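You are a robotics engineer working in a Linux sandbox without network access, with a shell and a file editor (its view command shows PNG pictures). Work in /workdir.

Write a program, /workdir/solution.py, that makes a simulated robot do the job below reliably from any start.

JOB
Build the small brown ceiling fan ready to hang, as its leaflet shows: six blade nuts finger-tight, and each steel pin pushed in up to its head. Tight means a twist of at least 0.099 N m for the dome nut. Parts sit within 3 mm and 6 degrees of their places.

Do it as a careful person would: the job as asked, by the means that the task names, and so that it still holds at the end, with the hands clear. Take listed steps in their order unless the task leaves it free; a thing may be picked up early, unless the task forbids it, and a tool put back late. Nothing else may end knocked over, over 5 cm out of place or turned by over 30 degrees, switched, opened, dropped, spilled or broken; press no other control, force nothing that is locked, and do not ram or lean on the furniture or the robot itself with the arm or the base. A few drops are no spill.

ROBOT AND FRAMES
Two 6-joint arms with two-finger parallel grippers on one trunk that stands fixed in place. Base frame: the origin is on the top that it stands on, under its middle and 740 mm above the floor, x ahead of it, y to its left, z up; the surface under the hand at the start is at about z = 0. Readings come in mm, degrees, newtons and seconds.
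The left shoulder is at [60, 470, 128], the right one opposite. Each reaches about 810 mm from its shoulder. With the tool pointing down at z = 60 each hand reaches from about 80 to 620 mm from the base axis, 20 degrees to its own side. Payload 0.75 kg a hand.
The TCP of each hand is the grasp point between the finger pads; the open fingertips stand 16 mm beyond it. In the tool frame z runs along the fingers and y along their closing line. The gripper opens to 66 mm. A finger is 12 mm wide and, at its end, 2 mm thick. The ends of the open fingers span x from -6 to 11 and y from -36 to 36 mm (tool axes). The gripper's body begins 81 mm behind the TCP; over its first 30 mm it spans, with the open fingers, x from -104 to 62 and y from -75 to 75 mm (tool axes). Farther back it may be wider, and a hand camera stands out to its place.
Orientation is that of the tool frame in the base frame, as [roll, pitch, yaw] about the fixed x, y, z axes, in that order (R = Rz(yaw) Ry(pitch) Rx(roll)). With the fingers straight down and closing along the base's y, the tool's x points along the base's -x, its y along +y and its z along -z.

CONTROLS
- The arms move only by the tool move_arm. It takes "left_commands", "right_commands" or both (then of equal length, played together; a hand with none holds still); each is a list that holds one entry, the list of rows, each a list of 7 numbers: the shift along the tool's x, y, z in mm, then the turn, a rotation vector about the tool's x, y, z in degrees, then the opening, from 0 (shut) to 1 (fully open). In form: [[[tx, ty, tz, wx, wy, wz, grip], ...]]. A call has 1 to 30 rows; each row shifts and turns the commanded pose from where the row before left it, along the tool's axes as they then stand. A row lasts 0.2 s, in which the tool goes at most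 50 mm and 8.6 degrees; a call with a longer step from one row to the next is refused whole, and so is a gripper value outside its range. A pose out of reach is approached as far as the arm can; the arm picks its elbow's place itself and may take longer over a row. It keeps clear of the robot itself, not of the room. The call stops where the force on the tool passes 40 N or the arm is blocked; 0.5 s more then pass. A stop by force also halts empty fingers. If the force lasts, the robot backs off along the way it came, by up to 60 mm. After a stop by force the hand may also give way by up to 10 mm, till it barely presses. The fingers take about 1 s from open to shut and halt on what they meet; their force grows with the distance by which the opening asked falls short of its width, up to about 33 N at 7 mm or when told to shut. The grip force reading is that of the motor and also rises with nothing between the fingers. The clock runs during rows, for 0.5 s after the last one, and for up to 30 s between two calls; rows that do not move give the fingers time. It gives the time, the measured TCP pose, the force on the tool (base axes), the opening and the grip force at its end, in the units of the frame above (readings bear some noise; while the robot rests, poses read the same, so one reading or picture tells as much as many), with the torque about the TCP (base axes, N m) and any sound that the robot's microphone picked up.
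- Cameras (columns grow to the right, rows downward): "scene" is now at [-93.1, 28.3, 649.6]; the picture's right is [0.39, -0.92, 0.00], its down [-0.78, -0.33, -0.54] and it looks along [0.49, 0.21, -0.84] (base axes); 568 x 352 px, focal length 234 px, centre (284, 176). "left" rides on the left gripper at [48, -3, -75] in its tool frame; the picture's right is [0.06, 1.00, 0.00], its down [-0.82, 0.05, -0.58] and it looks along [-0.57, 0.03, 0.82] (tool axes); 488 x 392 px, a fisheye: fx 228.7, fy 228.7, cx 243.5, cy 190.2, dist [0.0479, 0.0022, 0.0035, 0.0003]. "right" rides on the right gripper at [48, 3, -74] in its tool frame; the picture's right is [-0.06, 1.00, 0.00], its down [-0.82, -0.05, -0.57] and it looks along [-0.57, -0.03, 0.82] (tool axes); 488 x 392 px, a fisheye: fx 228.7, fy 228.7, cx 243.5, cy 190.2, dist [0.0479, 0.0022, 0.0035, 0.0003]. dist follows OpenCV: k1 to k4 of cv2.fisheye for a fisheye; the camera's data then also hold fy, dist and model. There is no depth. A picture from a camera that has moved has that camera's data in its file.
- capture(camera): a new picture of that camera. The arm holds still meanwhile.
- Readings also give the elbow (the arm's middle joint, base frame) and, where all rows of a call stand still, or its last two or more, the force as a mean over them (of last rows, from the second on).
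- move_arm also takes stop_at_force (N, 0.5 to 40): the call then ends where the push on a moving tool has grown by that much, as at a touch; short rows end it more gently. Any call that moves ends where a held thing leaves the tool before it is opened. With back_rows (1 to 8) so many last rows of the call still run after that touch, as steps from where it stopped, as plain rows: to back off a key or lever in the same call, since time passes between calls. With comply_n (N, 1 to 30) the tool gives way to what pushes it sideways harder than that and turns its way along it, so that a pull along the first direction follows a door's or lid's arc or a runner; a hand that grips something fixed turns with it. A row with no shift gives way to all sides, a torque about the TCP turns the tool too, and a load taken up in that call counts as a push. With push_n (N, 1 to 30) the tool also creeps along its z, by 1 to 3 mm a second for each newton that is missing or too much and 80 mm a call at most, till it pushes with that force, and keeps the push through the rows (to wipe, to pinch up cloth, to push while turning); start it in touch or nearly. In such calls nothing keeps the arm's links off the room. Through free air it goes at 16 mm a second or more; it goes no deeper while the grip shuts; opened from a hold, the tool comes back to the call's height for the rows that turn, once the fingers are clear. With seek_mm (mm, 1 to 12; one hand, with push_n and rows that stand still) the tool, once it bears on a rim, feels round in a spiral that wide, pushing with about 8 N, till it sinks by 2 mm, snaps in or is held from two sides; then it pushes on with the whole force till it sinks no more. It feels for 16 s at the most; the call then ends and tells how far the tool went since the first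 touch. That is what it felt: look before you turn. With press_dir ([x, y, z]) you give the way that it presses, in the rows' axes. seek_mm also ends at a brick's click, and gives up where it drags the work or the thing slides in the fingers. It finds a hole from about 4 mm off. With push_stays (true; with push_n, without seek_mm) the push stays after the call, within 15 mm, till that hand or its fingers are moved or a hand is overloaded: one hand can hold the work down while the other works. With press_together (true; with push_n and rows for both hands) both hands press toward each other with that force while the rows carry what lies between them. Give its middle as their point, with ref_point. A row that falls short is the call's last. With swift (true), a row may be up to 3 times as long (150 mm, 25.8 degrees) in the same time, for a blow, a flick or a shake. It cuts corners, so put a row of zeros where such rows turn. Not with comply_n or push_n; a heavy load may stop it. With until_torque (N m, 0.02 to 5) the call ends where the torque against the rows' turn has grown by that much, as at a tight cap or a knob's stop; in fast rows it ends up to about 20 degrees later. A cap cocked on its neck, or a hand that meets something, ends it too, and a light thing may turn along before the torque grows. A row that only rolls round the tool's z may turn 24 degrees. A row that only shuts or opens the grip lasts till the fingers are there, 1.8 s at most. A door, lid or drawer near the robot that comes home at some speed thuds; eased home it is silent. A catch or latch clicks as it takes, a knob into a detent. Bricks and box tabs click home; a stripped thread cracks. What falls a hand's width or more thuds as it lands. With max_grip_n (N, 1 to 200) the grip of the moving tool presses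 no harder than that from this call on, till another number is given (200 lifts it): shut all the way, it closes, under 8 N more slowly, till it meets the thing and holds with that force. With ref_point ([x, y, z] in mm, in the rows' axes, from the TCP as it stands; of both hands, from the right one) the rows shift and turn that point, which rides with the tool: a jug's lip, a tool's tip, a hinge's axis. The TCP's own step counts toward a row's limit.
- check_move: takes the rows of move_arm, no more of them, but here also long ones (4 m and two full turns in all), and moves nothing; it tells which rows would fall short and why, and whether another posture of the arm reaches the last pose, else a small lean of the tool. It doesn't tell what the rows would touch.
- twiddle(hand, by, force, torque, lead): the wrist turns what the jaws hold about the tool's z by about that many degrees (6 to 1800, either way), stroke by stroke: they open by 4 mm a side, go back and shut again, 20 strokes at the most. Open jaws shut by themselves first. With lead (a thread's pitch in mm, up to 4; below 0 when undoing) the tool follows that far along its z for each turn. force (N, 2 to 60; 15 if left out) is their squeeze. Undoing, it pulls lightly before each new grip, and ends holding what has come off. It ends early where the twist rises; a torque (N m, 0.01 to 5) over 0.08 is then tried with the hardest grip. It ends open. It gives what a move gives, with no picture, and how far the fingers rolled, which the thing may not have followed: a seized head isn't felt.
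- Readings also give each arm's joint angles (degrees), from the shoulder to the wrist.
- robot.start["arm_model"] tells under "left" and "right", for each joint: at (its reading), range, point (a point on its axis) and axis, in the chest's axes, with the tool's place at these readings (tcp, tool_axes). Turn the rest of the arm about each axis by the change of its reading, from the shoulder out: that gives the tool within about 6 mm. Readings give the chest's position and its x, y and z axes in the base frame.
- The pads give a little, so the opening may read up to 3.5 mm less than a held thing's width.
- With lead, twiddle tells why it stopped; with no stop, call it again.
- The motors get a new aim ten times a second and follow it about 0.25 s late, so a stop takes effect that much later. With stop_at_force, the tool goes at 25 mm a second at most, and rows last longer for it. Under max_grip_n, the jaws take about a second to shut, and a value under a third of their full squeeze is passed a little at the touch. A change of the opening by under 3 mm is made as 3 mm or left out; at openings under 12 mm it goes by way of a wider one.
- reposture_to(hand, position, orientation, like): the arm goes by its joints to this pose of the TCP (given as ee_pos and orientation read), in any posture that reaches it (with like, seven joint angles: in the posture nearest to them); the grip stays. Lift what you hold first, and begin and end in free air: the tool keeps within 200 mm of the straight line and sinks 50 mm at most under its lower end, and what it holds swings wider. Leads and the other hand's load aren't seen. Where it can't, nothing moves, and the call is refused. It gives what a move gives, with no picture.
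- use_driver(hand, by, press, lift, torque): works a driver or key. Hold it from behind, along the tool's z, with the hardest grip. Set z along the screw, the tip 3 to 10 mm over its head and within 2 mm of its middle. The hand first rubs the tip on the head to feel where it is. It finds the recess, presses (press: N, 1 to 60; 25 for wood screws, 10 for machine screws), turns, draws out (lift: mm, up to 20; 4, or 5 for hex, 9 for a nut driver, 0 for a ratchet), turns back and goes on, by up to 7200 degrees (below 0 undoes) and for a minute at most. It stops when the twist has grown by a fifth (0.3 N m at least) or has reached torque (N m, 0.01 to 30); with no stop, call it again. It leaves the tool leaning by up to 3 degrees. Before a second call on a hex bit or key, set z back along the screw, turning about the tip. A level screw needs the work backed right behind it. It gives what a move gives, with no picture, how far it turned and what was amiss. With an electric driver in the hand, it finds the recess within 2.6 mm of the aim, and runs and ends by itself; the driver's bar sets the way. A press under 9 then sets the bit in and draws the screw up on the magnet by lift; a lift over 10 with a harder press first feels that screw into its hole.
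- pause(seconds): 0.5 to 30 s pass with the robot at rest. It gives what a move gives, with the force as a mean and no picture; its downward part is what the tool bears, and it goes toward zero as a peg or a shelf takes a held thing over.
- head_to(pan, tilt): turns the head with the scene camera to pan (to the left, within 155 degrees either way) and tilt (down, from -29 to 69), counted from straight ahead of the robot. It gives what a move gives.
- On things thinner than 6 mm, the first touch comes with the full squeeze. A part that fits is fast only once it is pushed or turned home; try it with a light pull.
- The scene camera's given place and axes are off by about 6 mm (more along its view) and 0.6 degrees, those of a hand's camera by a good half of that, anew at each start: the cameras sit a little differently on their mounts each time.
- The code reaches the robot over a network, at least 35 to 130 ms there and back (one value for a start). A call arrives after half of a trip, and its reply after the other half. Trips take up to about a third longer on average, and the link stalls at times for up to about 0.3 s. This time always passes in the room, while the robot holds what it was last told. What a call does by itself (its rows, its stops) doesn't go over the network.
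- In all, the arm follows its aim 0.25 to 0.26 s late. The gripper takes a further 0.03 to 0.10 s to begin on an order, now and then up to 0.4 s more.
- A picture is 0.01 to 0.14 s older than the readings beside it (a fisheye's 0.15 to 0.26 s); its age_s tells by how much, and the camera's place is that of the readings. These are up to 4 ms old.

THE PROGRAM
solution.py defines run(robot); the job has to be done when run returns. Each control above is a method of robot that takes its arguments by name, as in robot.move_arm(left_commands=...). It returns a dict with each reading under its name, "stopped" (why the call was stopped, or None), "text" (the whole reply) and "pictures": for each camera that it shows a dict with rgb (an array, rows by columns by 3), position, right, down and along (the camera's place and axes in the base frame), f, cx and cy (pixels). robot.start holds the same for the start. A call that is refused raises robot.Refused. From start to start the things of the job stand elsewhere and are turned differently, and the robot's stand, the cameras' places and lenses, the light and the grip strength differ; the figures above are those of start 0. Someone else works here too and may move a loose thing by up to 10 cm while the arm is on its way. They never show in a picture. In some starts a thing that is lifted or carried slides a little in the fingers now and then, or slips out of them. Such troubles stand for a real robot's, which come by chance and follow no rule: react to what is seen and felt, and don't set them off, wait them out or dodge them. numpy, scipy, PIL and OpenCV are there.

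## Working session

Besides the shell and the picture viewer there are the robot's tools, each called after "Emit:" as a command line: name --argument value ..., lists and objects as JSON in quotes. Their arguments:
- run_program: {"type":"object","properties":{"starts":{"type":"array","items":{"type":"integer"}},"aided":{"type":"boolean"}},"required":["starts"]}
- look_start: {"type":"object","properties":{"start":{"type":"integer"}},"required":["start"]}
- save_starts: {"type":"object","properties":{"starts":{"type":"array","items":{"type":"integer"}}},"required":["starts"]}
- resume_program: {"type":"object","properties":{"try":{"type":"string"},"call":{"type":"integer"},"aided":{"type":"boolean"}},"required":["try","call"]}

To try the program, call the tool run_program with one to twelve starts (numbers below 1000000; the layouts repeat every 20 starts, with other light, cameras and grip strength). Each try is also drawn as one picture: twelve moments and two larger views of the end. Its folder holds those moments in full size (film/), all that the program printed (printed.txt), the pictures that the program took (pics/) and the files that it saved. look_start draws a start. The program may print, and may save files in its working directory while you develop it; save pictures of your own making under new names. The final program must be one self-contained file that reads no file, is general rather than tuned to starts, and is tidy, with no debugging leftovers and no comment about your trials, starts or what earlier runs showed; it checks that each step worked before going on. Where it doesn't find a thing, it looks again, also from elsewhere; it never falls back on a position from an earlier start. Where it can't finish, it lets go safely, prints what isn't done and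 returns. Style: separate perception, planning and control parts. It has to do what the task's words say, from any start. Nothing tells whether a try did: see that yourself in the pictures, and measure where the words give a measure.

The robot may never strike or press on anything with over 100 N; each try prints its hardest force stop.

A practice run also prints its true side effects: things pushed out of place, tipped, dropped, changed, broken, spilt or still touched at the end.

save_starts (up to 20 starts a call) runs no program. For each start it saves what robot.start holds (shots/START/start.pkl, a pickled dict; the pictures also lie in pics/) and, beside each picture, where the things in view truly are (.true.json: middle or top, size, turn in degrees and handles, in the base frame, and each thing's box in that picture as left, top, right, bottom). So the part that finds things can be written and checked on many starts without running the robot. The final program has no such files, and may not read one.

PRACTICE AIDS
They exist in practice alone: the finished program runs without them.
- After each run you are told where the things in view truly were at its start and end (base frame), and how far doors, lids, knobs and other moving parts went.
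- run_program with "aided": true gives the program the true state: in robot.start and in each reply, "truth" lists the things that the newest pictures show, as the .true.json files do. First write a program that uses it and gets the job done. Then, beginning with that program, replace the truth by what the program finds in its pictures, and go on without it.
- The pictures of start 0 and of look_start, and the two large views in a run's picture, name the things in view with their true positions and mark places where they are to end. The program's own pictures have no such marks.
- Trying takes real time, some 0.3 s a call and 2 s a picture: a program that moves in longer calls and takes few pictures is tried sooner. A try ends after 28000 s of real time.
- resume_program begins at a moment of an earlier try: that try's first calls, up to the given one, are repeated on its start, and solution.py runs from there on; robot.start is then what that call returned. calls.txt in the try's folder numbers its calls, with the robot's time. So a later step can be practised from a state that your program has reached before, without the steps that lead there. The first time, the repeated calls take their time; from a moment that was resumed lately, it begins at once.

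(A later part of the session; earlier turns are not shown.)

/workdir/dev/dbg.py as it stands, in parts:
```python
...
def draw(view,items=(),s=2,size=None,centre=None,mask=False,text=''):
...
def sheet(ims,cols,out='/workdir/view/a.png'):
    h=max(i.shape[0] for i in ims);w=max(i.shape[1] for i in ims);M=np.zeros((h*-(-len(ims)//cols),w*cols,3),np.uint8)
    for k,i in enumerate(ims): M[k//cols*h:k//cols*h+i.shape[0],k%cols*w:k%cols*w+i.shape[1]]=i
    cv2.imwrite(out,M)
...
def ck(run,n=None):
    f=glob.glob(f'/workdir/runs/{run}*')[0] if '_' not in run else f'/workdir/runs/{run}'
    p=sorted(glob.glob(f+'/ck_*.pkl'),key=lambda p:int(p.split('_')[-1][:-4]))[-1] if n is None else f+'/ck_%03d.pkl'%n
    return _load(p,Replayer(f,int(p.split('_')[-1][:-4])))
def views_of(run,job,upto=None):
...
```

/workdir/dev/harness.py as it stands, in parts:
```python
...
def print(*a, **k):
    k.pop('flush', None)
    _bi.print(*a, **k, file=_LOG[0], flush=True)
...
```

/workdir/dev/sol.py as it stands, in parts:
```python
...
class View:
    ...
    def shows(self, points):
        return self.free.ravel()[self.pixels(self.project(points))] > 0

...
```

```bash
cd /workdir; cat src/i_survey.py src/e_scene.py
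```

```text
# ======================================================================================
# The job: first getting to know the table and the arms
# ======================================================================================

# Yaw, lean and distance of the views of a landmark; and places of the table, from the motor, with those of their views
ROUND_THE_MOTOR = ((-40, 0, 300), (80, 0, 260), (20, 30, 290), (0, 45, 300), (-60, 30, 230), (-100, 45, 290),
                   (-140, 15, 260), (-180, 0, 240))
FROM_THE_RIGHT = ((40, 0, 300), (-40, 15, 250), (40, 30, 260), (100, 30, 280), (140, 0, 220))
OVER_THE_TABLE = ((100, 40, 220, -160, 15), (90, -70, 230, -120, 15), (0, -260, 310, -80, 30),
                  (-130, -130, 280, -80, 15), (130, -80, 240, -40, 15), (160, 50, 230, -20, 15),
                  (150, 180, 230, -20, 15), (10, 150, 230, -20, 15), (-110, 210, 260, -60, 0),
                  (100, 270, 230, -100, 30), (40, 290, 260, 40, 30))
UNSEEN = [(Lump(brick((130, 560), (-500, 540), (0, 75)), 200), np.eye(4))]


def ranked(yaw, lean, yaws=range(-180, 180, 20), leans=(0, 15, 30, 45)):
    """Tool attitudes in the order of their nearness to the wanted one."""
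    return sorted(itertools.product(yaws, leans), key=lambda a: abs(wrap(a[0] - yaw)) + 2.5 * abs(a[1] - lean))


class Workshop:
    """The two arms and what they know of the table."""

    def __init__(self, robot):
        self.robot = robot
        self.left, self.right = Arm(robot, "left"), Arm(robot, "right")
        self.room = Room([arm.chain.shoulder for arm in (self.left, self.right)])
        self.motor, self.glances, self.lost = None, 0, []

    def move(self, arm, q, extra=()):
        """Take an arm to a posture along a free route."""
        obstacles = self.room.obstacles([arm.hold and arm.hold.thing], extra)
        width = arm.width if arm.hold else max(arm.width, arm.grip * FULL_OPENING)
        arm.travel(arm.planner.route(arm.q, q, obstacles, width, arm.hold and arm.hold.skin))

    def go_home(self, arm):
        if not arm.at_home:
            self.move(arm, arm.home)

    def look_at(self, arm, target, reach, attitudes, extra=()):
        """A picture of a place from the first attitude that can be had, or None."""
        obstacles = self.room.obstacles(extra=extra)
        for further in (0, 50, -50, 110):
            for q in arm.planner.vantages(target, reach + further, attitudes, obstacles, arm.width):
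                self.move(arm, q, extra=extra)
                return arm.look()
        return None

    def find_fingers(self, arm):
        picture = self.robot.start["pictures"][arm.side]
        for _ in range(3):
            found = fit_fingers(picture, arm.calibration.given_mount, arm.tint)
            if found.support > 0.8:
                return arm.calibration.see_fingers(found)
            arm.open_to(FULL_OPENING)
            arm.line(arm.tool @ turn(z=25))
            picture = arm.look().shot[0]

    def sight_landmark(self, arm, view, kind):
        """Improve an arm's calibration by a picture of its landmark."""
        calibration, q = arm.calibration, view.shot[1]
        found = fit(kind.mesh, [(calibration.landmark(), 2 * calibration.doubt(q))], [view], keep=3)
        if found.support > 0.55 and found.count > 120:
            calibration.see_landmark(q, view.T, found)

    def overview(self):
        """Find the motor and the boards behind the parts with the head's camera."""
        picture = self.robot.start["pictures"]["scene"]
        for pan in (10, 35, -15, None):
            view = View(picture, given_pose(picture))
            found = detect(MOTOR, [view], [], 1)
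            if found:
                self.motor = Thing(MOTOR, level(found[0].T))
                self.motor.fitted = self.motor.firm = True
                self.room.things.append(self.motor)
                return view
            if pan is not None:
                self.robot.head_to(pan=pan, tilt=55)
                picture = self.robot.capture(camera="scene")["pictures"]["scene"]
        raise Trouble("the motor is not to be seen")

    def survey(self):
        arm, room = self.left, self.room
        room.things, room.holders, room.boards = [], [], []
        scene = self.overview()
        unknown = UNSEEN + [(lump, shift(-20)) for lump, _ in find_backdrop(scene)]
        unknown += [(Lump(drum((45, -20), (45, 215)), 100), found.T) for found in detect(ROD, [scene], [self.motor], 2)]
        views = self.calibrate(arm, self.motor, ROUND_THE_MOTOR, unknown)
        self.motor.T = drilled(arm.calibration.landmark(), SPINDLE_BORES, views, (0, 120, 240))
        for x, y, reach, yaw, lean in OVER_THE_TABLE:
            views.append(self.look_at(arm, self.motor.T[:3, 3] + (x, y, 0), reach, ranked(yaw, lean), unknown))
        views = [view for view in views if view]
        for kind, count in KIT.items():
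            if kind.paint != BROWN and not room.boards:
                room.boards = find_backdrop(self.trued(scene))
            self.admit(kind, detect(kind, views, room.things, count, fixtures=room.fixtures + room.boards))
        for kind, count in KIT.items():
            while len(room.loose(kind)) < count and self.search(kind):
                pass

    def trued(self, view):
        """The head's view, with its pose set right by the things that are known."""
        whole = sum((t.kind.mesh.at(t.T) for t in self.room.things), Mesh())
        error = fit(whole, [(np.eye(4), spread([6, 6, 12, 1, 1, 1], view.T, np.eye(4)))], [view])
        view.T = inv(error.T) @ view.T
        return view

    def calibrate(self, arm, landmark, sides, unknown):
        """Find an arm's errors by looking at a thing from several sides. Gives the views."""
        self.find_fingers(arm)
        arm.calibration.anchor, views = landmark.T, []
        target = apply(landmark.T, landmark.kind.core.mean(0))
        for yaw, lean, reach in sides:
            view = self.look_at(arm, target, reach, ranked(yaw, lean), unknown)
            if view:
                self.sight_landmark(arm, view, landmark.kind)
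                views.append(view)
        if len(arm.calibration.sightings) < 0.6 * len(sides):
            raise Trouble(f"the {arm.side} hand's camera does not make out the {landmark.kind.name}")
        return [arm.view_of(*view.shot) for view in views]

    def call_right_arm(self):
        """Calibrate the right arm on the blade that lies nearest to it, or else on the motor."""
        arm, calibration = self.right, self.right.calibration
        self.go_home(self.left)
        if not calibration.sightings:
            landmark = min(self.room.loose(BLADE) + [self.motor], key=lambda t: t.T[1, 3])
            try:
                self.calibrate(arm, landmark, FROM_THE_RIGHT, UNSEEN)
            except Trouble:
                calibration.sightings.clear()
                raise
            calibration.base = landmark.T @ inv(calibration.landmark()) @ calibration.base
            if landmark is not self.motor:
                self.true_heading(arm, landmark.middle)

    def true_heading(self, arm, about):
        """Turn an arm's frame about a known point until it has the motor in the right direction."""
        motor, blockers = self.motor, blockers_of(self.room.others(self.motor))
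        view = self.look_at(arm, motor.middle, 260, ranked(60, 30), UNSEEN)
        found = view and fit(MOTOR.mesh, [on_table(motor.T, 5, 2, 1.5)], [view], blockers, 3)
        if found and convincing(found, MOTOR):
            yaw = wrap(heading(motor.T[:3, 3] - about) - heading(found.T[:3, 3] - about))
            arm.calibration.base = turned(arm.calibration.base, yaw, about)

    def glance(self, spot, reach, lean, unseen):
        """A picture of a spot, from a new side each time, by the arm on whose side it lies. It comes in a list."""
        arm = self.right if spot[1] < -170 else self.left
        if arm is self.right:
            self.call_right_arm()
        else:
            self.go_home(self.right)
        self.glances, arm.grip = self.glances + 1, arm.grip if arm.hold else 1.0
        view = self.look_at(arm, spot, reach, ranked(137.5 * self.glances, lean), unseen)
        return [view] if view else []

    def search(self, kind, near=None):
        """Look for a part that is missing: first round the place where it was, then all over the table."""
        room, views, phantoms, unseen = self.room, [], [], UNSEEN
        spots = [self.motor.T[:3, 3] + (x, y, 0) for x, y, *_ in OVER_THE_TABLE + ((0, -430),)]
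        if near is not None:
            spots = [near * (1, 1, 0)] * 2 + sorted(spots, key=lambda spot: np.linalg.norm(spot - near))
            unseen = unseen + [(Lump(drum((120, 0), (120, 2 * kind.radius + 15)), 100), pose(spots[0]))]
        for spot in spots:
            fresh = self.glance(spot, 270, 15, unseen)
            views += fresh
            if fresh and len(views) > 1:
                area, fixtures = around(spot, 120 + kind.radius), room.fixtures + room.boards
                for guess in detect(kind, views[-3:], room.things + phantoms, 2, area, fixtures, True):
                    found = self.confirm(kind, guess.T, fresh)
                    if found:
                        return self.admit(kind, found, near is not None)
                    phantoms.append(Thing(kind, guess.T))
        return []

    def confirm(self, kind, T, views):
        """Make sure of a part, and of the way it lies, from close by."""
        room, middle = self.room, apply(T, kind.middle)
        unseen = [(Lump(drum((kind.radius, 0), (kind.radius, middle[2] + kind.radius)), 100), shift(*middle[:2]))]
        for _ in range(3):
            views = views + self.glance(middle, 130 + 1.5 * kind.radius, 20, unseen)
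        found = detect(kind, views, room.things, 1, around(middle, 15 + 1.3 * kind.radius), room.fixtures, True)
        return [f for f in found if f.count > 80 and f.support > 0.6 * kind.clarity]

    def admit(self, kind, results, confirmed=False):
        things = [Thing(kind, found.T, confirmed) for found in results]
        self.room.things += things
        self.room.holders += [lump for found in results for lump in found.holder]
        return things


# ======================================================================================
# Perception: finding the parts on the table
# ======================================================================================

TABLE_AREA = (90.0, 620.0, -420.0, 540.0)
LEAST_MERIT = {PIN: 1.25, NUT: 1.15, SHACKLE: 0.7}


class Thing:
    """A part and where it is. It is loose until it is fitted to the fan, and firm once it has no play there.

    It is confirmed while its place is fresh from several close views.
    """

    def __init__(self, kind, T, confirmed=False):
        self.kind, self.T, self.confirmed, self.fitted, self.firm = kind, T, confirmed, False, False
        self.play = np.zeros((6, 6))

    @property
    def middle(self):
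        return apply(self.T, self.kind.middle)


def on_table(T, place, yaw, height=0.6, tilt=0.4):
    """A guess for a resting part, with the doubt about its place and its heading."""
    return T, spread([place, place, height, tilt, tilt, yaw], pose(T[:3, 3]), T)


def level(T):
    """The nearest pose that stands upright on the table."""
    return shift(T[0, 3], T[1, 3]) @ turn(z=heading(T[:3, 0]))


def blockers_of(things):
    return np.vstack([np.zeros((0, 3, 3))] + [apply(t.T, t.kind.mesh.triangles) for t in things])


def lumps_of(things):
    return [(lump, t.T) for t in things for lump in t.kind.lumps]


def around(point, reach):
    return (max(point[0] - reach, TABLE_AREA[0]), min(point[0] + reach, TABLE_AREA[1]),
            max(point[1] - reach, TABLE_AREA[2]), min(point[1] + reach, TABLE_AREA[3]))


class TableMap:
    """Several views laid flat on levels over the table, without the lumps that are known already."""

    def __init__(self, views, lumps, area, step, border):
        self.views, self.step, self.border = views, step, int(border / step) + 2
        self.xs, self.ys = (np.arange(low - self.border * step, high + self.border * step, step)
                            for low, high in (area[:2], area[2:]))
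        self.layers, self.masks = {}, [view.free.copy() for view in views]
        for view, mask in zip(views, self.masks):
            for lump, T in lumps:
                points = apply(T, lump.skin)
                ahead = points[unit(points - view.eye) @ view.T[:3, 2] > 0.2]
                if len(ahead) > 2:
                    blank(mask, view.project(ahead), 3)

    def layer(self, paint, z):
        """How much each place on that level looks like the paint, and how well it is seen."""
        if (paint, z) not in self.layers:
            points = np.dstack(np.broadcast_arrays(self.xs[:, None], self.ys, z))
            total = seen = 0
            for view, mask in zip(self.views, self.masks):
                k = view.pixels(view.project(points))
                weight = mask.ravel()[k] * 400.0 / np.linalg.norm(points - view.eye, axis=2)
                total, seen = total + weight * view.paint(paint).ravel()[k], seen + weight
            self.layers[paint, z] = np.float32([total, seen]) / np.float32(seen + 0.1)
        return self.layers[paint, z]

    def mean(self, paint, points):
        total, b = 0, self.border
        for x, y, z in points:
            i, j = round(x / self.step), round(y / self.step)
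            layer = self.layer(paint, 2 * self.step * round(z / self.step / 2))
            total = total + layer[:, b + i:len(self.xs) - b + i, b + j:len(self.ys) - b + j]
        return total[0] / np.maximum(total[1], 0.6 * len(points))

    def peaks(self, kind, rest, period, count):
        """The poses at which a part's paint fills its inside and stops at its border."""
        skin = apply(rest, kind.skin)
        directions = drum((1, 0), sides=12)
        halo = skin[(skin @ directions.T).argmax(0)] + max(6.0, 2 * self.step) * directions
        halo[:, 2] = apply(rest, kind.core)[:, 2].mean()
        oblong = np.ptp(skin[:, :2], axis=0).max() > 1.7 * np.ptp(skin[:, :2], axis=0).min()
        yaws = np.arange(0, period, 6 if kind.radius > 60 else 15) if oblong else [0]
        scores = []
        for yaw in yaws:
            sides = np.array([self.mean(kind.paint, side) for side in apply(turn(z=yaw), halo).reshape(4, 3, 3)])
            inside = self.mean(kind.paint, apply(turn(z=yaw) @ rest, kind.core))
            scores.append(inside - 0.5 * sides.mean(0) - 0.5 * sides.max(0))
        scores = np.array(scores)
        best = blurred(scores.max(0), 0.7)
        size = 2 * int(0.4 * np.ptp(skin[:, :2], axis=0).min() / self.step) + 3
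        tops = np.argwhere((best >= cv2.dilate(best, np.ones((size, size)))) & (best > 0.05))
        tops = sorted(tops, key=lambda ij: -best[tuple(ij)])[:count]
        return [(best[i, j], shift(self.xs[i + self.border], self.ys[j + self.border])
                 @ turn(z=yaws[scores[:, i, j].argmax()]) @ rest, oblong) for i, j in tops]


def best_views(views, kind, T, blockers, count):
    """The views that show most of a part, from near enough to tell it from other things."""
    views = [view for view in views if distance(view.T, T) < (330 + 6.5 * kind.radius) * kind.clarity]
    sizes = [len(o) * o.spacing for o in (Outline(view, kind.mesh, T, blockers, 80) for view in views)]
    return [views[k] for k in np.argsort(sizes)[::-1][:count] if sizes[k] > 12]


def turned(T, yaw, about=None):
    """T turned about an upright line through a point, or through its origin."""
    about = T[:3, 3] if about is None else about
    return pose(about) @ turn(z=yaw) @ pose(-about) @ T


def headings(kind, T, period, oblong, place):
    """Guesses that cover the headings which a part found at about T may have."""
    if not period:
        return [on_table(T, place, 0.1)]
    yaws = np.arange(0, period, 180 if oblong else 15)
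    return [on_table(turned(T, yaw, apply(T, kind.middle)), place, 6) for yaw in yaws]


def overlaps(kind, T, things):
    core = apply(T, kind.core)
    return any(((apply(inv(t.T), core) @ lump.planes[:, :3].T + lump.planes[:, 3]).max(1) < 1).mean() > 0.3
               for t in things for lump in t.kind.lumps)


def rated(result, kind, fill):
    """Give a fit its merit. A part that shows poorly has to show at some length."""
    result.merit = result.support + (result.contrast + fill) / 2 - (1 - kind.clarity) * ramp(result.count, 400, 100)
    return result


def detect(kind, views, known, count, area=TABLE_AREA, fixtures=(), fallen=False):
    """Up to count parts of a kind that rest within an area; each comes with its fit and its holder.

    A part that has fallen may lie on its side, or askew on another thing.
    """
    step = 4.0 if kind.radius > 40 else 2.0
    table = TableMap(views, lumps_of(known) + list(fixtures), area, step, np.abs(kind.skin).max() + 25)
    blockers, found, candidates = blockers_of(known), [], int((2 * count + 3) / kind.clarity ** 2) + 10 * fallen
    for rest, period, holder in RESTS[kind] + FALLS.get(kind, []) * fallen:
        for fill, T, oblong in table.peaks(kind, rest, period, candidates):
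            chosen = best_views(views, kind, T, blockers, 3)
            if chosen:
                result = fit(kind.mesh, headings(kind, T, period, oblong, step + 1.5), chosen, blockers)
                base = level(result.T @ inv(rest))
                result.T, result.holder = base @ rest, [(lump, base) for lump in holder]
                found.append((rated(result, kind, fill), fill, chosen))
    for result, fill, chosen in sorted(found, key=lambda f: -f[0].merit)[:3 * fallen]:
        askew = fit(kind.mesh, [on_table(moved(result.T, 2 * EZ), 4, 6, 4, 8)], chosen, blockers, keep=3)
        if askew.score > result.score + 0.1 and apply(askew.T, kind.skin)[:, 2].min() > -2:
            askew.holder = []
            found.append((rated(askew, kind, fill - 0.1), fill, chosen))
    taken, results, least = list(known), [], LEAST_MERIT.get(kind, 0.95) * (0.85 if fallen else 1)
    for result, _, _ in sorted(found, key=lambda f: -f[0].merit):
        if len(results) < count and result.merit > least and not overlaps(kind, result.T, taken):
            taken.append(Thing(kind, result.T))
            results.append(result)
    return results


def drilled(T, holes, views, yaws):
    """T turned by that one of the yaws which lays its y along some cross holes: pairs of height and barrel radius."""
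    disc = np.vstack([drum((1.2, 0), sides=4), drum((2.6, 0), sides=8)])

    def plainness(yaw):
        total = 0.0
        for (height, barrel), side, view in itertools.product(holes, (-1, 1), views):
            X = T @ turn(z=yaw)
            mouth = apply(X, np.c_[disc[:, 0], side * np.sqrt(barrel ** 2 - disc[:, 0] ** 2), height + disc[:, 1]])
            sight = view.eye - mouth.mean(0)
            if angle_between(sight, side * X[:3, 1]) < 68 and view.shows(mouth).all():
                colours = lookup(view.colour(), view.project(mouth + np.outer((0, -7, 7), X[:3, 2])[:, None]))
                contrast = np.linalg.norm((colours[1:] - colours[0]) * (3, 1.5, 1), axis=2).min(0)
                total += np.minimum(contrast, 0.8).mean() / np.linalg.norm(sight)
        return total
    return T @ turn(z=max(yaws, key=plainness))


def find_backdrop(view):
    """Lumps for the leaflet and the other pale boards that stand behind the parts, leaning back."""
    xs, lumps = np.arange(330, 900, 4), []
    for y in np.arange(TABLE_AREA[2], 440, 30):
        points = brick(xs, y + np.arange(0, 31, 10), [0]).reshape(len(xs), -1, 3)
        pale = lookup(np.maximum(view.paint(STEEL), view.paint(CREAM)), view.project(points))
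        onward = cv2.blur(pale, (1, 25), anchor=(0, 0))
        hits = ((pale > 0.6) & (onward > 0.7)).any(1)
        if hits.any():
            x = xs[hits.argmax()] - 3
            corners = [(x + dx, y + dy, z) for dx, z in ((0, 0), (200, 0), (115, 310), (200, 310)) for dy in (0, 30)]
            lumps.append((Lump(np.array(corners, float), 100), np.eye(4)))
    return lumps
```

View /workdir/runs/035_start75/film.png

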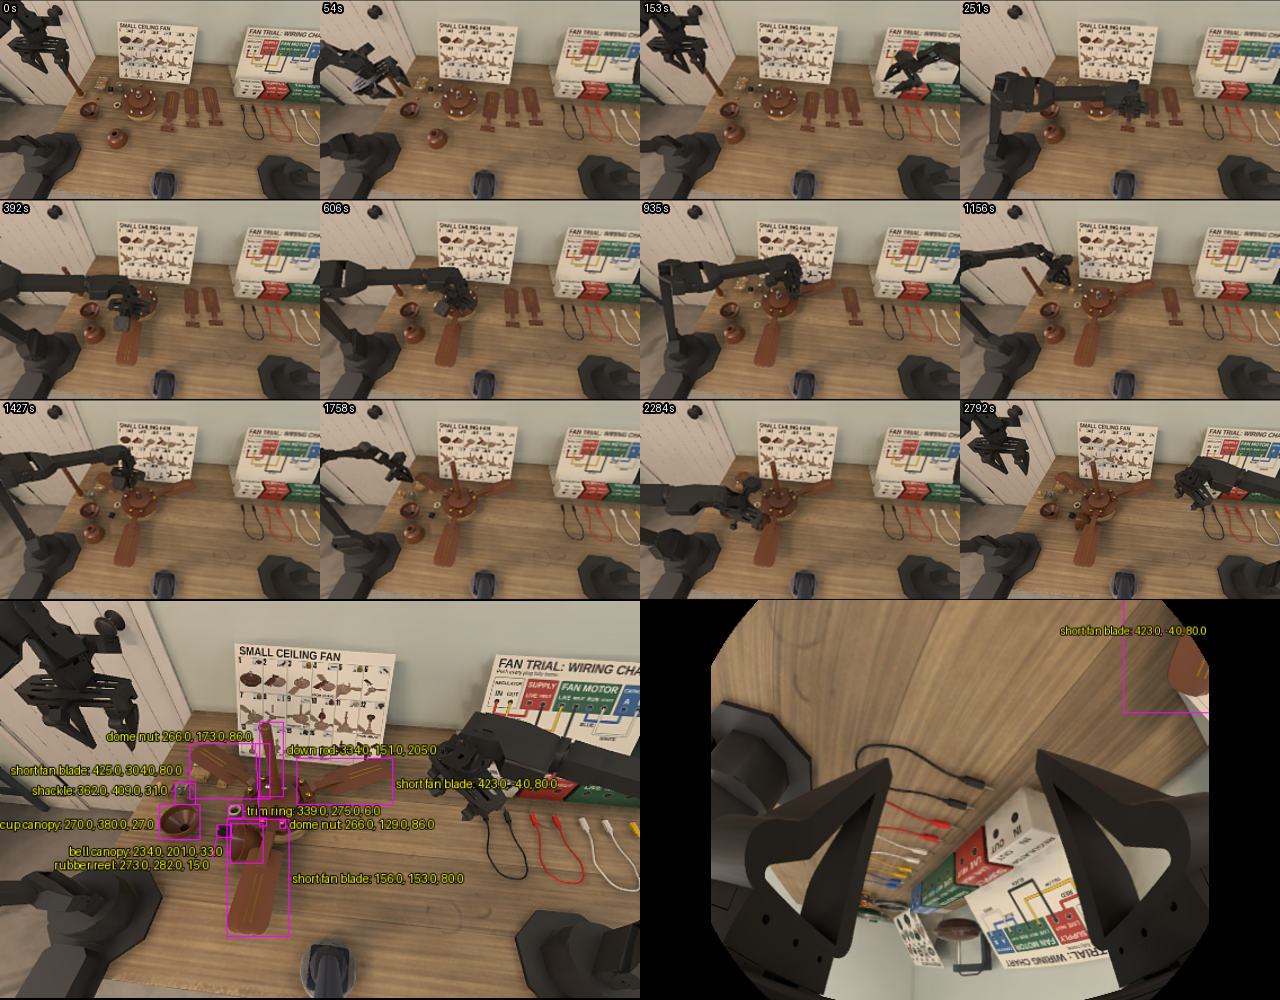

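```bash
cd /workdir; export OPENBLAS_NUM_THREADS=1; sed -n 812,836p runs/035_start75/log.txt | cut -c1-200; cat > /tmp/a.py <<'E'
exec(open('/workdir/dev/dbg.py').read())
job=ck('035_start75',1050)
vs=views_of('035_start75',job,upto=1205)
vs=[v for v in vs if v.n>=1061]
_bi.print([v.n for v in vs])
c=np.array([234,201,33.])
vs=[v for v in vs if v.shows(c[None]).all() and np.linalg.norm(v.eye-c)<380]
_bi.print([(v.n,int(np.linalg.norm(v.eye-c))) for v in vs])
sheet([draw(v,[],s=2,size=190,centre=c,text=v.n) for v in vs[:20]],5)
E
python /tmp/a.py; cat src/b_parts.py
```

```text
> mount bell canopy#11  @1050
> take left bell canopy(169,332,32) lean47/h-15  @1050
   #1054 see_loose s0.85 n425 c0.38  moved(tool axes) [ 0.31 -0.73  0.11 -0.05 -0.08 -0.06]
   settle 1 calls -> 0.59
   #1061 see_held s0.86 n373 c0.50  moved(tool axes) [-0.12 -0.11  0.11  0.07  0.33 -0.15]
   @1061 held tool [177.2  330.29 108.94] width 32.5 gripF 24.4 F [0.5, -0.4, -4.0] Tq [-0.03, -0.16, 0.03] bias [ 0.   -0.03 -0.03  0.    0.09 -0.08]
     hold [-1.9  -0.11 -0.14  0.07  0.36 -0.15]
> insert left bell canopy#11 rod(333,151,204)   @1061
> align left bell canopy#11 rod(333,151,204)   @1061
   #1063 move_arm: heard: thud | stopped in row 7 (left hand): the held thing left the tool; the commanded pose is now the measured one
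trouble: the left arm was stopped: stopped in row 7 (left hand): the held thing left the tool; the commanded pose is now the measured one
> withdraw left  @1063
> search bell canopy [211.9  282.88 192.15]  @1066
detect bell canopy 
detect bell canopy 
detect bell canopy 
detect bell canopy 
detect bell canopy 
detect bell canopy 
detect bell canopy 
detect bell canopy 
detect bell canopy (257,211)m0.87
> confirm bell canopy    @1095
detect bell canopy 
detect bell canopy 
[1061, 1069, 1073, 1075, 1077, 1080, 1082, 1084, 1088, 1092, 1095, 1099, 1103, 1106, 1111, 1114, 1117, 1122, 1125, 1129, 1131, 1133, 1135, 1138, 1140, 1142, 1144, 1146, 1148, 1150, 1152, 1155, 1158, 1164, 1168, 1172, 1174, 1178, 1181, 1184, 1187, 1190, 1192, 1194, 1197, 1199, 1201, 1204]
[(1069, 211), (1073, 262), (1075, 268), (1077, 274), (1082, 290), (1088, 258), (1092, 338), (1095, 328), (1099, 204), (1103, 220), (1106, 215), (1114, 357), (1129, 241), (1133, 228), (1142, 333), (1144, 213), (1146, 229), (1148, 202), (1164, 348), (1168, 291), (1174, 259), (1190, 285), (1192, 224), (1194, 228), (1197, 196), (1201, 351)]


# ======================================================================================
# The parts of the kit and the shape of the hand
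# ======================================================================================

BROWN, STEEL, BRASS, BLACK, CREAM, SHADE = range(6)

DECK, STUD_TOP, STUD_RADIUS, STUD_SIDE = 72.0, 88.5, 68.48, 22.25
COLLAR, SPINDLE_TOP = 110.0, 138.0
PLATE, ROD_LENGTH, PIN_LENGTH = 6.4, 190.0, 38.0
ROD_HOLES, SHACKLE_HOLES = (15.0, 177.0), (15.0, 50.0)
SPINDLE_BORES, ROD_BORES = [(COLLAR + ROD_HOLES[0], 7.5)], list(zip(ROD_HOLES, (14, 10)))
FINGERTIP, FULL_OPENING = 16.0, 66.0


def drum(*levels, sides=16):
    """Corners of a convex turned lump, from (radius, height) pairs."""
    a = np.arange(sides) * 2 * np.pi / sides
    return np.vstack([np.c_[r * np.cos(a), r * np.sin(a), z + 0 * a] for r, z in levels])


def brick(xs, ys, zs):
    return np.array([(x, y, z) for x in xs for y in ys for z in zs], float)


def mirrored(points):
    return np.array([(x, side * y, z) for x, y, z in points for side in (-1, 1)], float)


def cross_hole(height, barrel, paint=SHADE):
    return sum((hole(3.2, paint, barrel).at(shift(z=height) @ turn(x=a)) for a in (90, -90)), Mesh())


class Kind:
    """A kind of part: its looks, the convex lumps that it fills, its symmetry about z and how clearly it shows."""

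    def __init__(self, name, paint, mesh, lumps, core, period=0, clarity=1.0):
        self.name, self.paint, self.mesh, self.period, self.clarity = name, paint, mesh, period, clarity
        self.lumps = [Lump(points) for points in lumps]
        self.core = np.array(core, float)
        self.skin = np.vstack([lump.skin for lump in self.lumps])
        self.middle = (self.skin.min(0) + self.skin.max(0)) / 2
        self.radius = np.linalg.norm(self.skin - self.middle, axis=1).max()


def stud_pairs():
    """Seats of the blades in the motor's frame."""
    return [turn(z=a) @ shift(STUD_RADIUS, 0, DECK) for a in (180, 300, 60)]


def make_motor():
    mesh = lathe([(0, 30), (66, 30), (70, 58), (88, 64), (88, DECK), (50, DECK), (50, 86), (30, 95), (12, 98),
                  (12, COLLAR), (0, COLLAR)], BROWN, 48).keep(lambda p: p[:, 2] > 62)
    mesh += lathe([(0, COLLAR), (7.5, COLLAR), (7.5, SPINDLE_TOP - 1.7), (5.8, SPINDLE_TOP), (0, SPINDLE_TOP)],
                  STEEL, 24) + cross_hole(COLLAR + ROD_HOLES[0], 7.5)
    lumps = [drum((74.5, 0), (74.5, 62), sides=32), drum((88.3, 62), (88.3, DECK), sides=32),
             drum((50, DECK), (50, 86), (30, 95), (12, 98)), drum((12, 98), (12, COLLAR)),
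             drum((7.5, COLLAR), (7.5, SPINDLE_TOP))]
    height = STUD_TOP - DECK
    stud = lathe([(0, 0), (3.75, 0), (3.75, height - 1), (2.75, height), (0, height)], STEEL, 12)
    for seat in stud_pairs():
        for y in (-STUD_SIDE, STUD_SIDE):
            mesh += stud.at(seat @ shift(y=y))
            lumps.append(apply(seat @ shift(y=y), drum((3.75, 0), (3.75, height), sides=8)))
    return Kind("motor", BROWN, mesh, lumps, drum((80, DECK), (55, 74), (25, 90), sides=9), 120)


def make_blade():
    plate = brick((-11.8, 14), (-33, 33), (0, PLATE))
    neck = mirrored([(12, 10.5, 0), (12, 10.5, 5), (25.5, 10.5, 16.5), (59, 10.5, 16.5), (104, 10.5, 6.6),
                     (104, 10.5, 0)])
    rim = [(60, 30), (70, 36), (209, 40), (225, 34), (232, 12)]
    vane = mirrored([(x, y, z) for x, y in rim for z in (0, 1)] + [(62, 10, 5.5), (228, 10, 5.5)])
    mesh = hull(plate, BROWN) + hull(neck, BROWN) + hull(vane, BROWN)
    for side in (-1, 1):
        mesh += hole(4.1, SHADE).at(shift(0, side * STUD_SIDE, PLATE))
        mesh += mark([(x, 6 * side + y, 5.5) for x, y in ((125, -1.35), (212, -1.35), (212, 1.35), (125, 1.35))],
                     EZ, BRASS)
    core = mirrored([(0, 12, 4), (0, 29, 4), (25, 4, 9), (45, 4, 9)] + [(x, 26, 2) for x in range(75, 226, 30)])
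    return Kind("blade", BROWN, mesh, [plate, neck, vane], core, 360)


def make_nut():
    dome = [(6.25 * np.cos(a), 8.75 + 6.25 * np.sin(a)) for a in np.linspace(0, np.pi / 2, 7)]
    mesh = lathe([(0, 0), (7.5, 0), (7.5, 8.7), (0, 8.7)], BRASS, 6) + lathe([(0, 8.7)] + dome, BRASS, 16)
    return Kind("nut", BRASS, mesh, [drum((7.5, 0), (7.5, 8.7), (3.5, 15), sides=8)],
                drum((3, 5), (2, 10), sides=3), 60)


def make_rod():
    mesh = lathe([(0, 0), (14, 0), (14, 36), (10, 36), (10, ROD_LENGTH - 1.5), (8.5, ROD_LENGTH), (0, ROD_LENGTH)],
                 BROWN) + cross_hole(ROD_HOLES[0], 14) + cross_hole(ROD_HOLES[1], 10, STEEL)
    return Kind("rod", BROWN, mesh, [drum((14, 0), (14, 36)), drum((10, 36), (10, ROD_LENGTH))],
                [(0, 0, z) for z in range(10, 190, 17)], 180)


def make_pin():
    """The pin's origin is under its head, and z runs to its point."""
    mesh = lathe([(0, -9.5), (5.4, -9.5), (6.25, -8.65), (6.25, 0), (3, 0), (3, 34.7), (0.8, PIN_LENGTH),
                  (0, PIN_LENGTH)], STEEL, 16)
    lumps = [drum((6.25, -9.5), (6.25, 0), sides=8), drum((3, 0), (3, PIN_LENGTH), sides=6)]
    return Kind("pin", STEEL, mesh, lumps, [(0, 0, z) for z in (-7, -5, -3, 5, 13, 21, 29)])


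def make_bell():
    mesh = lathe([(42, 0), (45, 0), (33, 43), (17, 52), (17, 66), (11, 66), (11, 49), (31, 41), (42, 0)], BROWN)
    return Kind("bell canopy", BROWN, mesh, [drum((45, 0), (33, 43), (17, 52)), drum((17, 52), (17, 66))],
                drum((36, 14), (29, 40), (15, 58), sides=6))


def make_ring():
    mesh = lathe([(11, 0), (18, 0), (18, 12), (11, 12), (11, 0)], CREAM).plain()
    face = mark(drum((18.05, 0), sides=32), EZ, CREAM) + mark(drum((11.03, 0), sides=32)[::-1], EZ, CREAM)
    mesh += face.at(shift(z=12)) + face.at(turn(x=180))
    return Kind("trim ring", CREAM, mesh, [drum((18, 0), (18, 12))], drum((14.5, 10), sides=8))


def make_cup():
    mesh = lathe([(11, 0), (17, 0), (17, 12), (44, 38.6), (44, 54), (41, 54), (41, 39), (14.6, 13.6), (11, 13.6),
                  (11, 0)], BROWN)
    return Kind("cup canopy", BROWN, mesh, [drum((17, 0), (17, 12)), drum((17, 12), (44, 38.6), (44, 54))],
                drum((38, 48), (24, 26), sides=8))


def make_shackle():
    mesh = lathe([(0, 0), (14, 0), (14, 29.5), (0, 29.5)], STEEL) + cross_hole(SHACKLE_HOLES[0], 14)
    for side in (-1, 1):
        mesh += box((-12, 12), (10.5 * side, 14 * side), (29, 61), STEEL)
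        slope = hull(mirrored([(side * x, 14, z) for x, z in ((0, 29), (14, 29), (14, 42), (0, 31))]), STEEL)
        mesh += slope.keep(lambda p: abs(p[:, 0]) > 1)
        for y in (-14, 10.5):
            mesh += hole(3.2, SHADE).at(shift(0, side * y, SHACKLE_HOLES[1]) @ turn(x=90 * side))
    lumps = [drum((14, 0), (14, 29)), brick((-14, 14), (-14, 14), (29, 42)), brick((-12, 12), (-14, 14), (42, 61))]
    return Kind("shackle", STEEL, mesh, lumps, drum((7, 34), (9, 46), (11, 58), sides=4), 180, 0.7)


def make_reel():
    half = [(4.3, 9.5), (13, 9.5), (15, 8.2), (15, 6), (11, 2.2)]
    profile = [(r, -z) for r, z in half] + half[::-1] + [(4.3, -9.5)]
    return Kind("reel", BLACK, lathe(profile, BLACK, 24), [drum((15, -9.5), (15, 9.5))],
                drum((8, -4), (8, 4), sides=4))


MOTOR, BLADE, NUT, ROD, PIN = make_motor(), make_blade(), make_nut(), make_rod(), make_pin()
BELL, RING, CUP, SHACKLE, REEL = make_bell(), make_ring(), make_cup(), make_shackle(), make_reel()

KIT = {BLADE: 3, ROD: 1, BELL: 1, CUP: 1, RING: 1, REEL: 1, PIN: 3, NUT: 6, SHACKLE: 1}

# The ways in which each part may rest: its pose over the table, the turn that repeats it, and the lumps of its holder
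RESTS = {kind: [(np.eye(4), kind.period, [])] for kind in (MOTOR, BLADE, BELL, CUP, RING, SHACKLE, NUT)}
RESTS[ROD] = [(shift(z=10), 180, [Lump(brick((-23, 23), (-23, 23), (0, 10))), Lump(drum((7, 10), (7, 38)))])]
RESTS[PIN] = [(shift(z=14.3) @ turn(x=90), 360,
               [Lump(brick((-22, 22), (-40, 11), (0, 8))), Lump(brick((-6.5, 6.5), (-31, -6), (8, 14.5)))])]
RESTS[REEL] = [(shift(z=23) @ turn(x=90), 180, [Lump(brick((-19, 19), (-16, 16), (0, 13)))])]

# The further ways in which a part may lie after a fall
FALLS = {kind: [(shift(z=z) @ turn(*angles), period, []) for z, angles, period in ways] for kind, ways in {
    ROD: [(0, (0, 0), 180), (14.9, (91.5, 0), 360)], PIN: [(6.22, (95.35, 0), 360)],
    REEL: [(9.5, (0, 0), 0), (15, (90, 0), 180)], SHACKLE: [(14, (90, 0), 360), (14, (0, 90), 360)],
    NUT: [(6.5, (90, 0), 360)], RING: [(18, (90, 0), 180)], CUP: [(13.9, (55, 0), 360)]}.items()}


def bare_rests(kind):
    """The poses in which a part rests without a holder, the best for taking it up first."""
    return [T for T, _, holder in RESTS[kind] + FALLS.get(kind, []) if not holder]


# A finger's sections along the tool's z: z, x from and to, y from and to (beyond half the opening)
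FINGER = np.array([(16, -1, 9.8, 0, 2), (0, -6.6, 12.5, 1.4, 9), (-38, -20, 20, 5, 27), (-53, -26, 29, 6.5, 35),
                   (-62, -24, 26, 2, 40), (-79, -20, 20, 0, 42)], float)
FINGER_EDGES = np.array([(9.6, -0.15, 15.8), (-0.8, -0.15, 16), (-26, 6.7, -54.9), (18.3, 6.1, -38.2),
                         (21, 28.9, -45.2)])
HAND_BODY = [brick((-18, 18), (-76, 76), (-103, -79)), brick((18, 62), (-23, 23), (-100, -78)),
             brick((-106, -18), (-23, 23), (-138, -98)), drum((38, -103), (38, -200), sides=10)]


def finger_corners(width, side):
    return np.array([(x, side * (y + width / 2), z) for z, x0, x1, y0, y1 in FINGER
                     for x, y in ((x0, y0), (x1, y0), (x1, y1), (x0, y1))]).reshape(-1, 4, 3)
```

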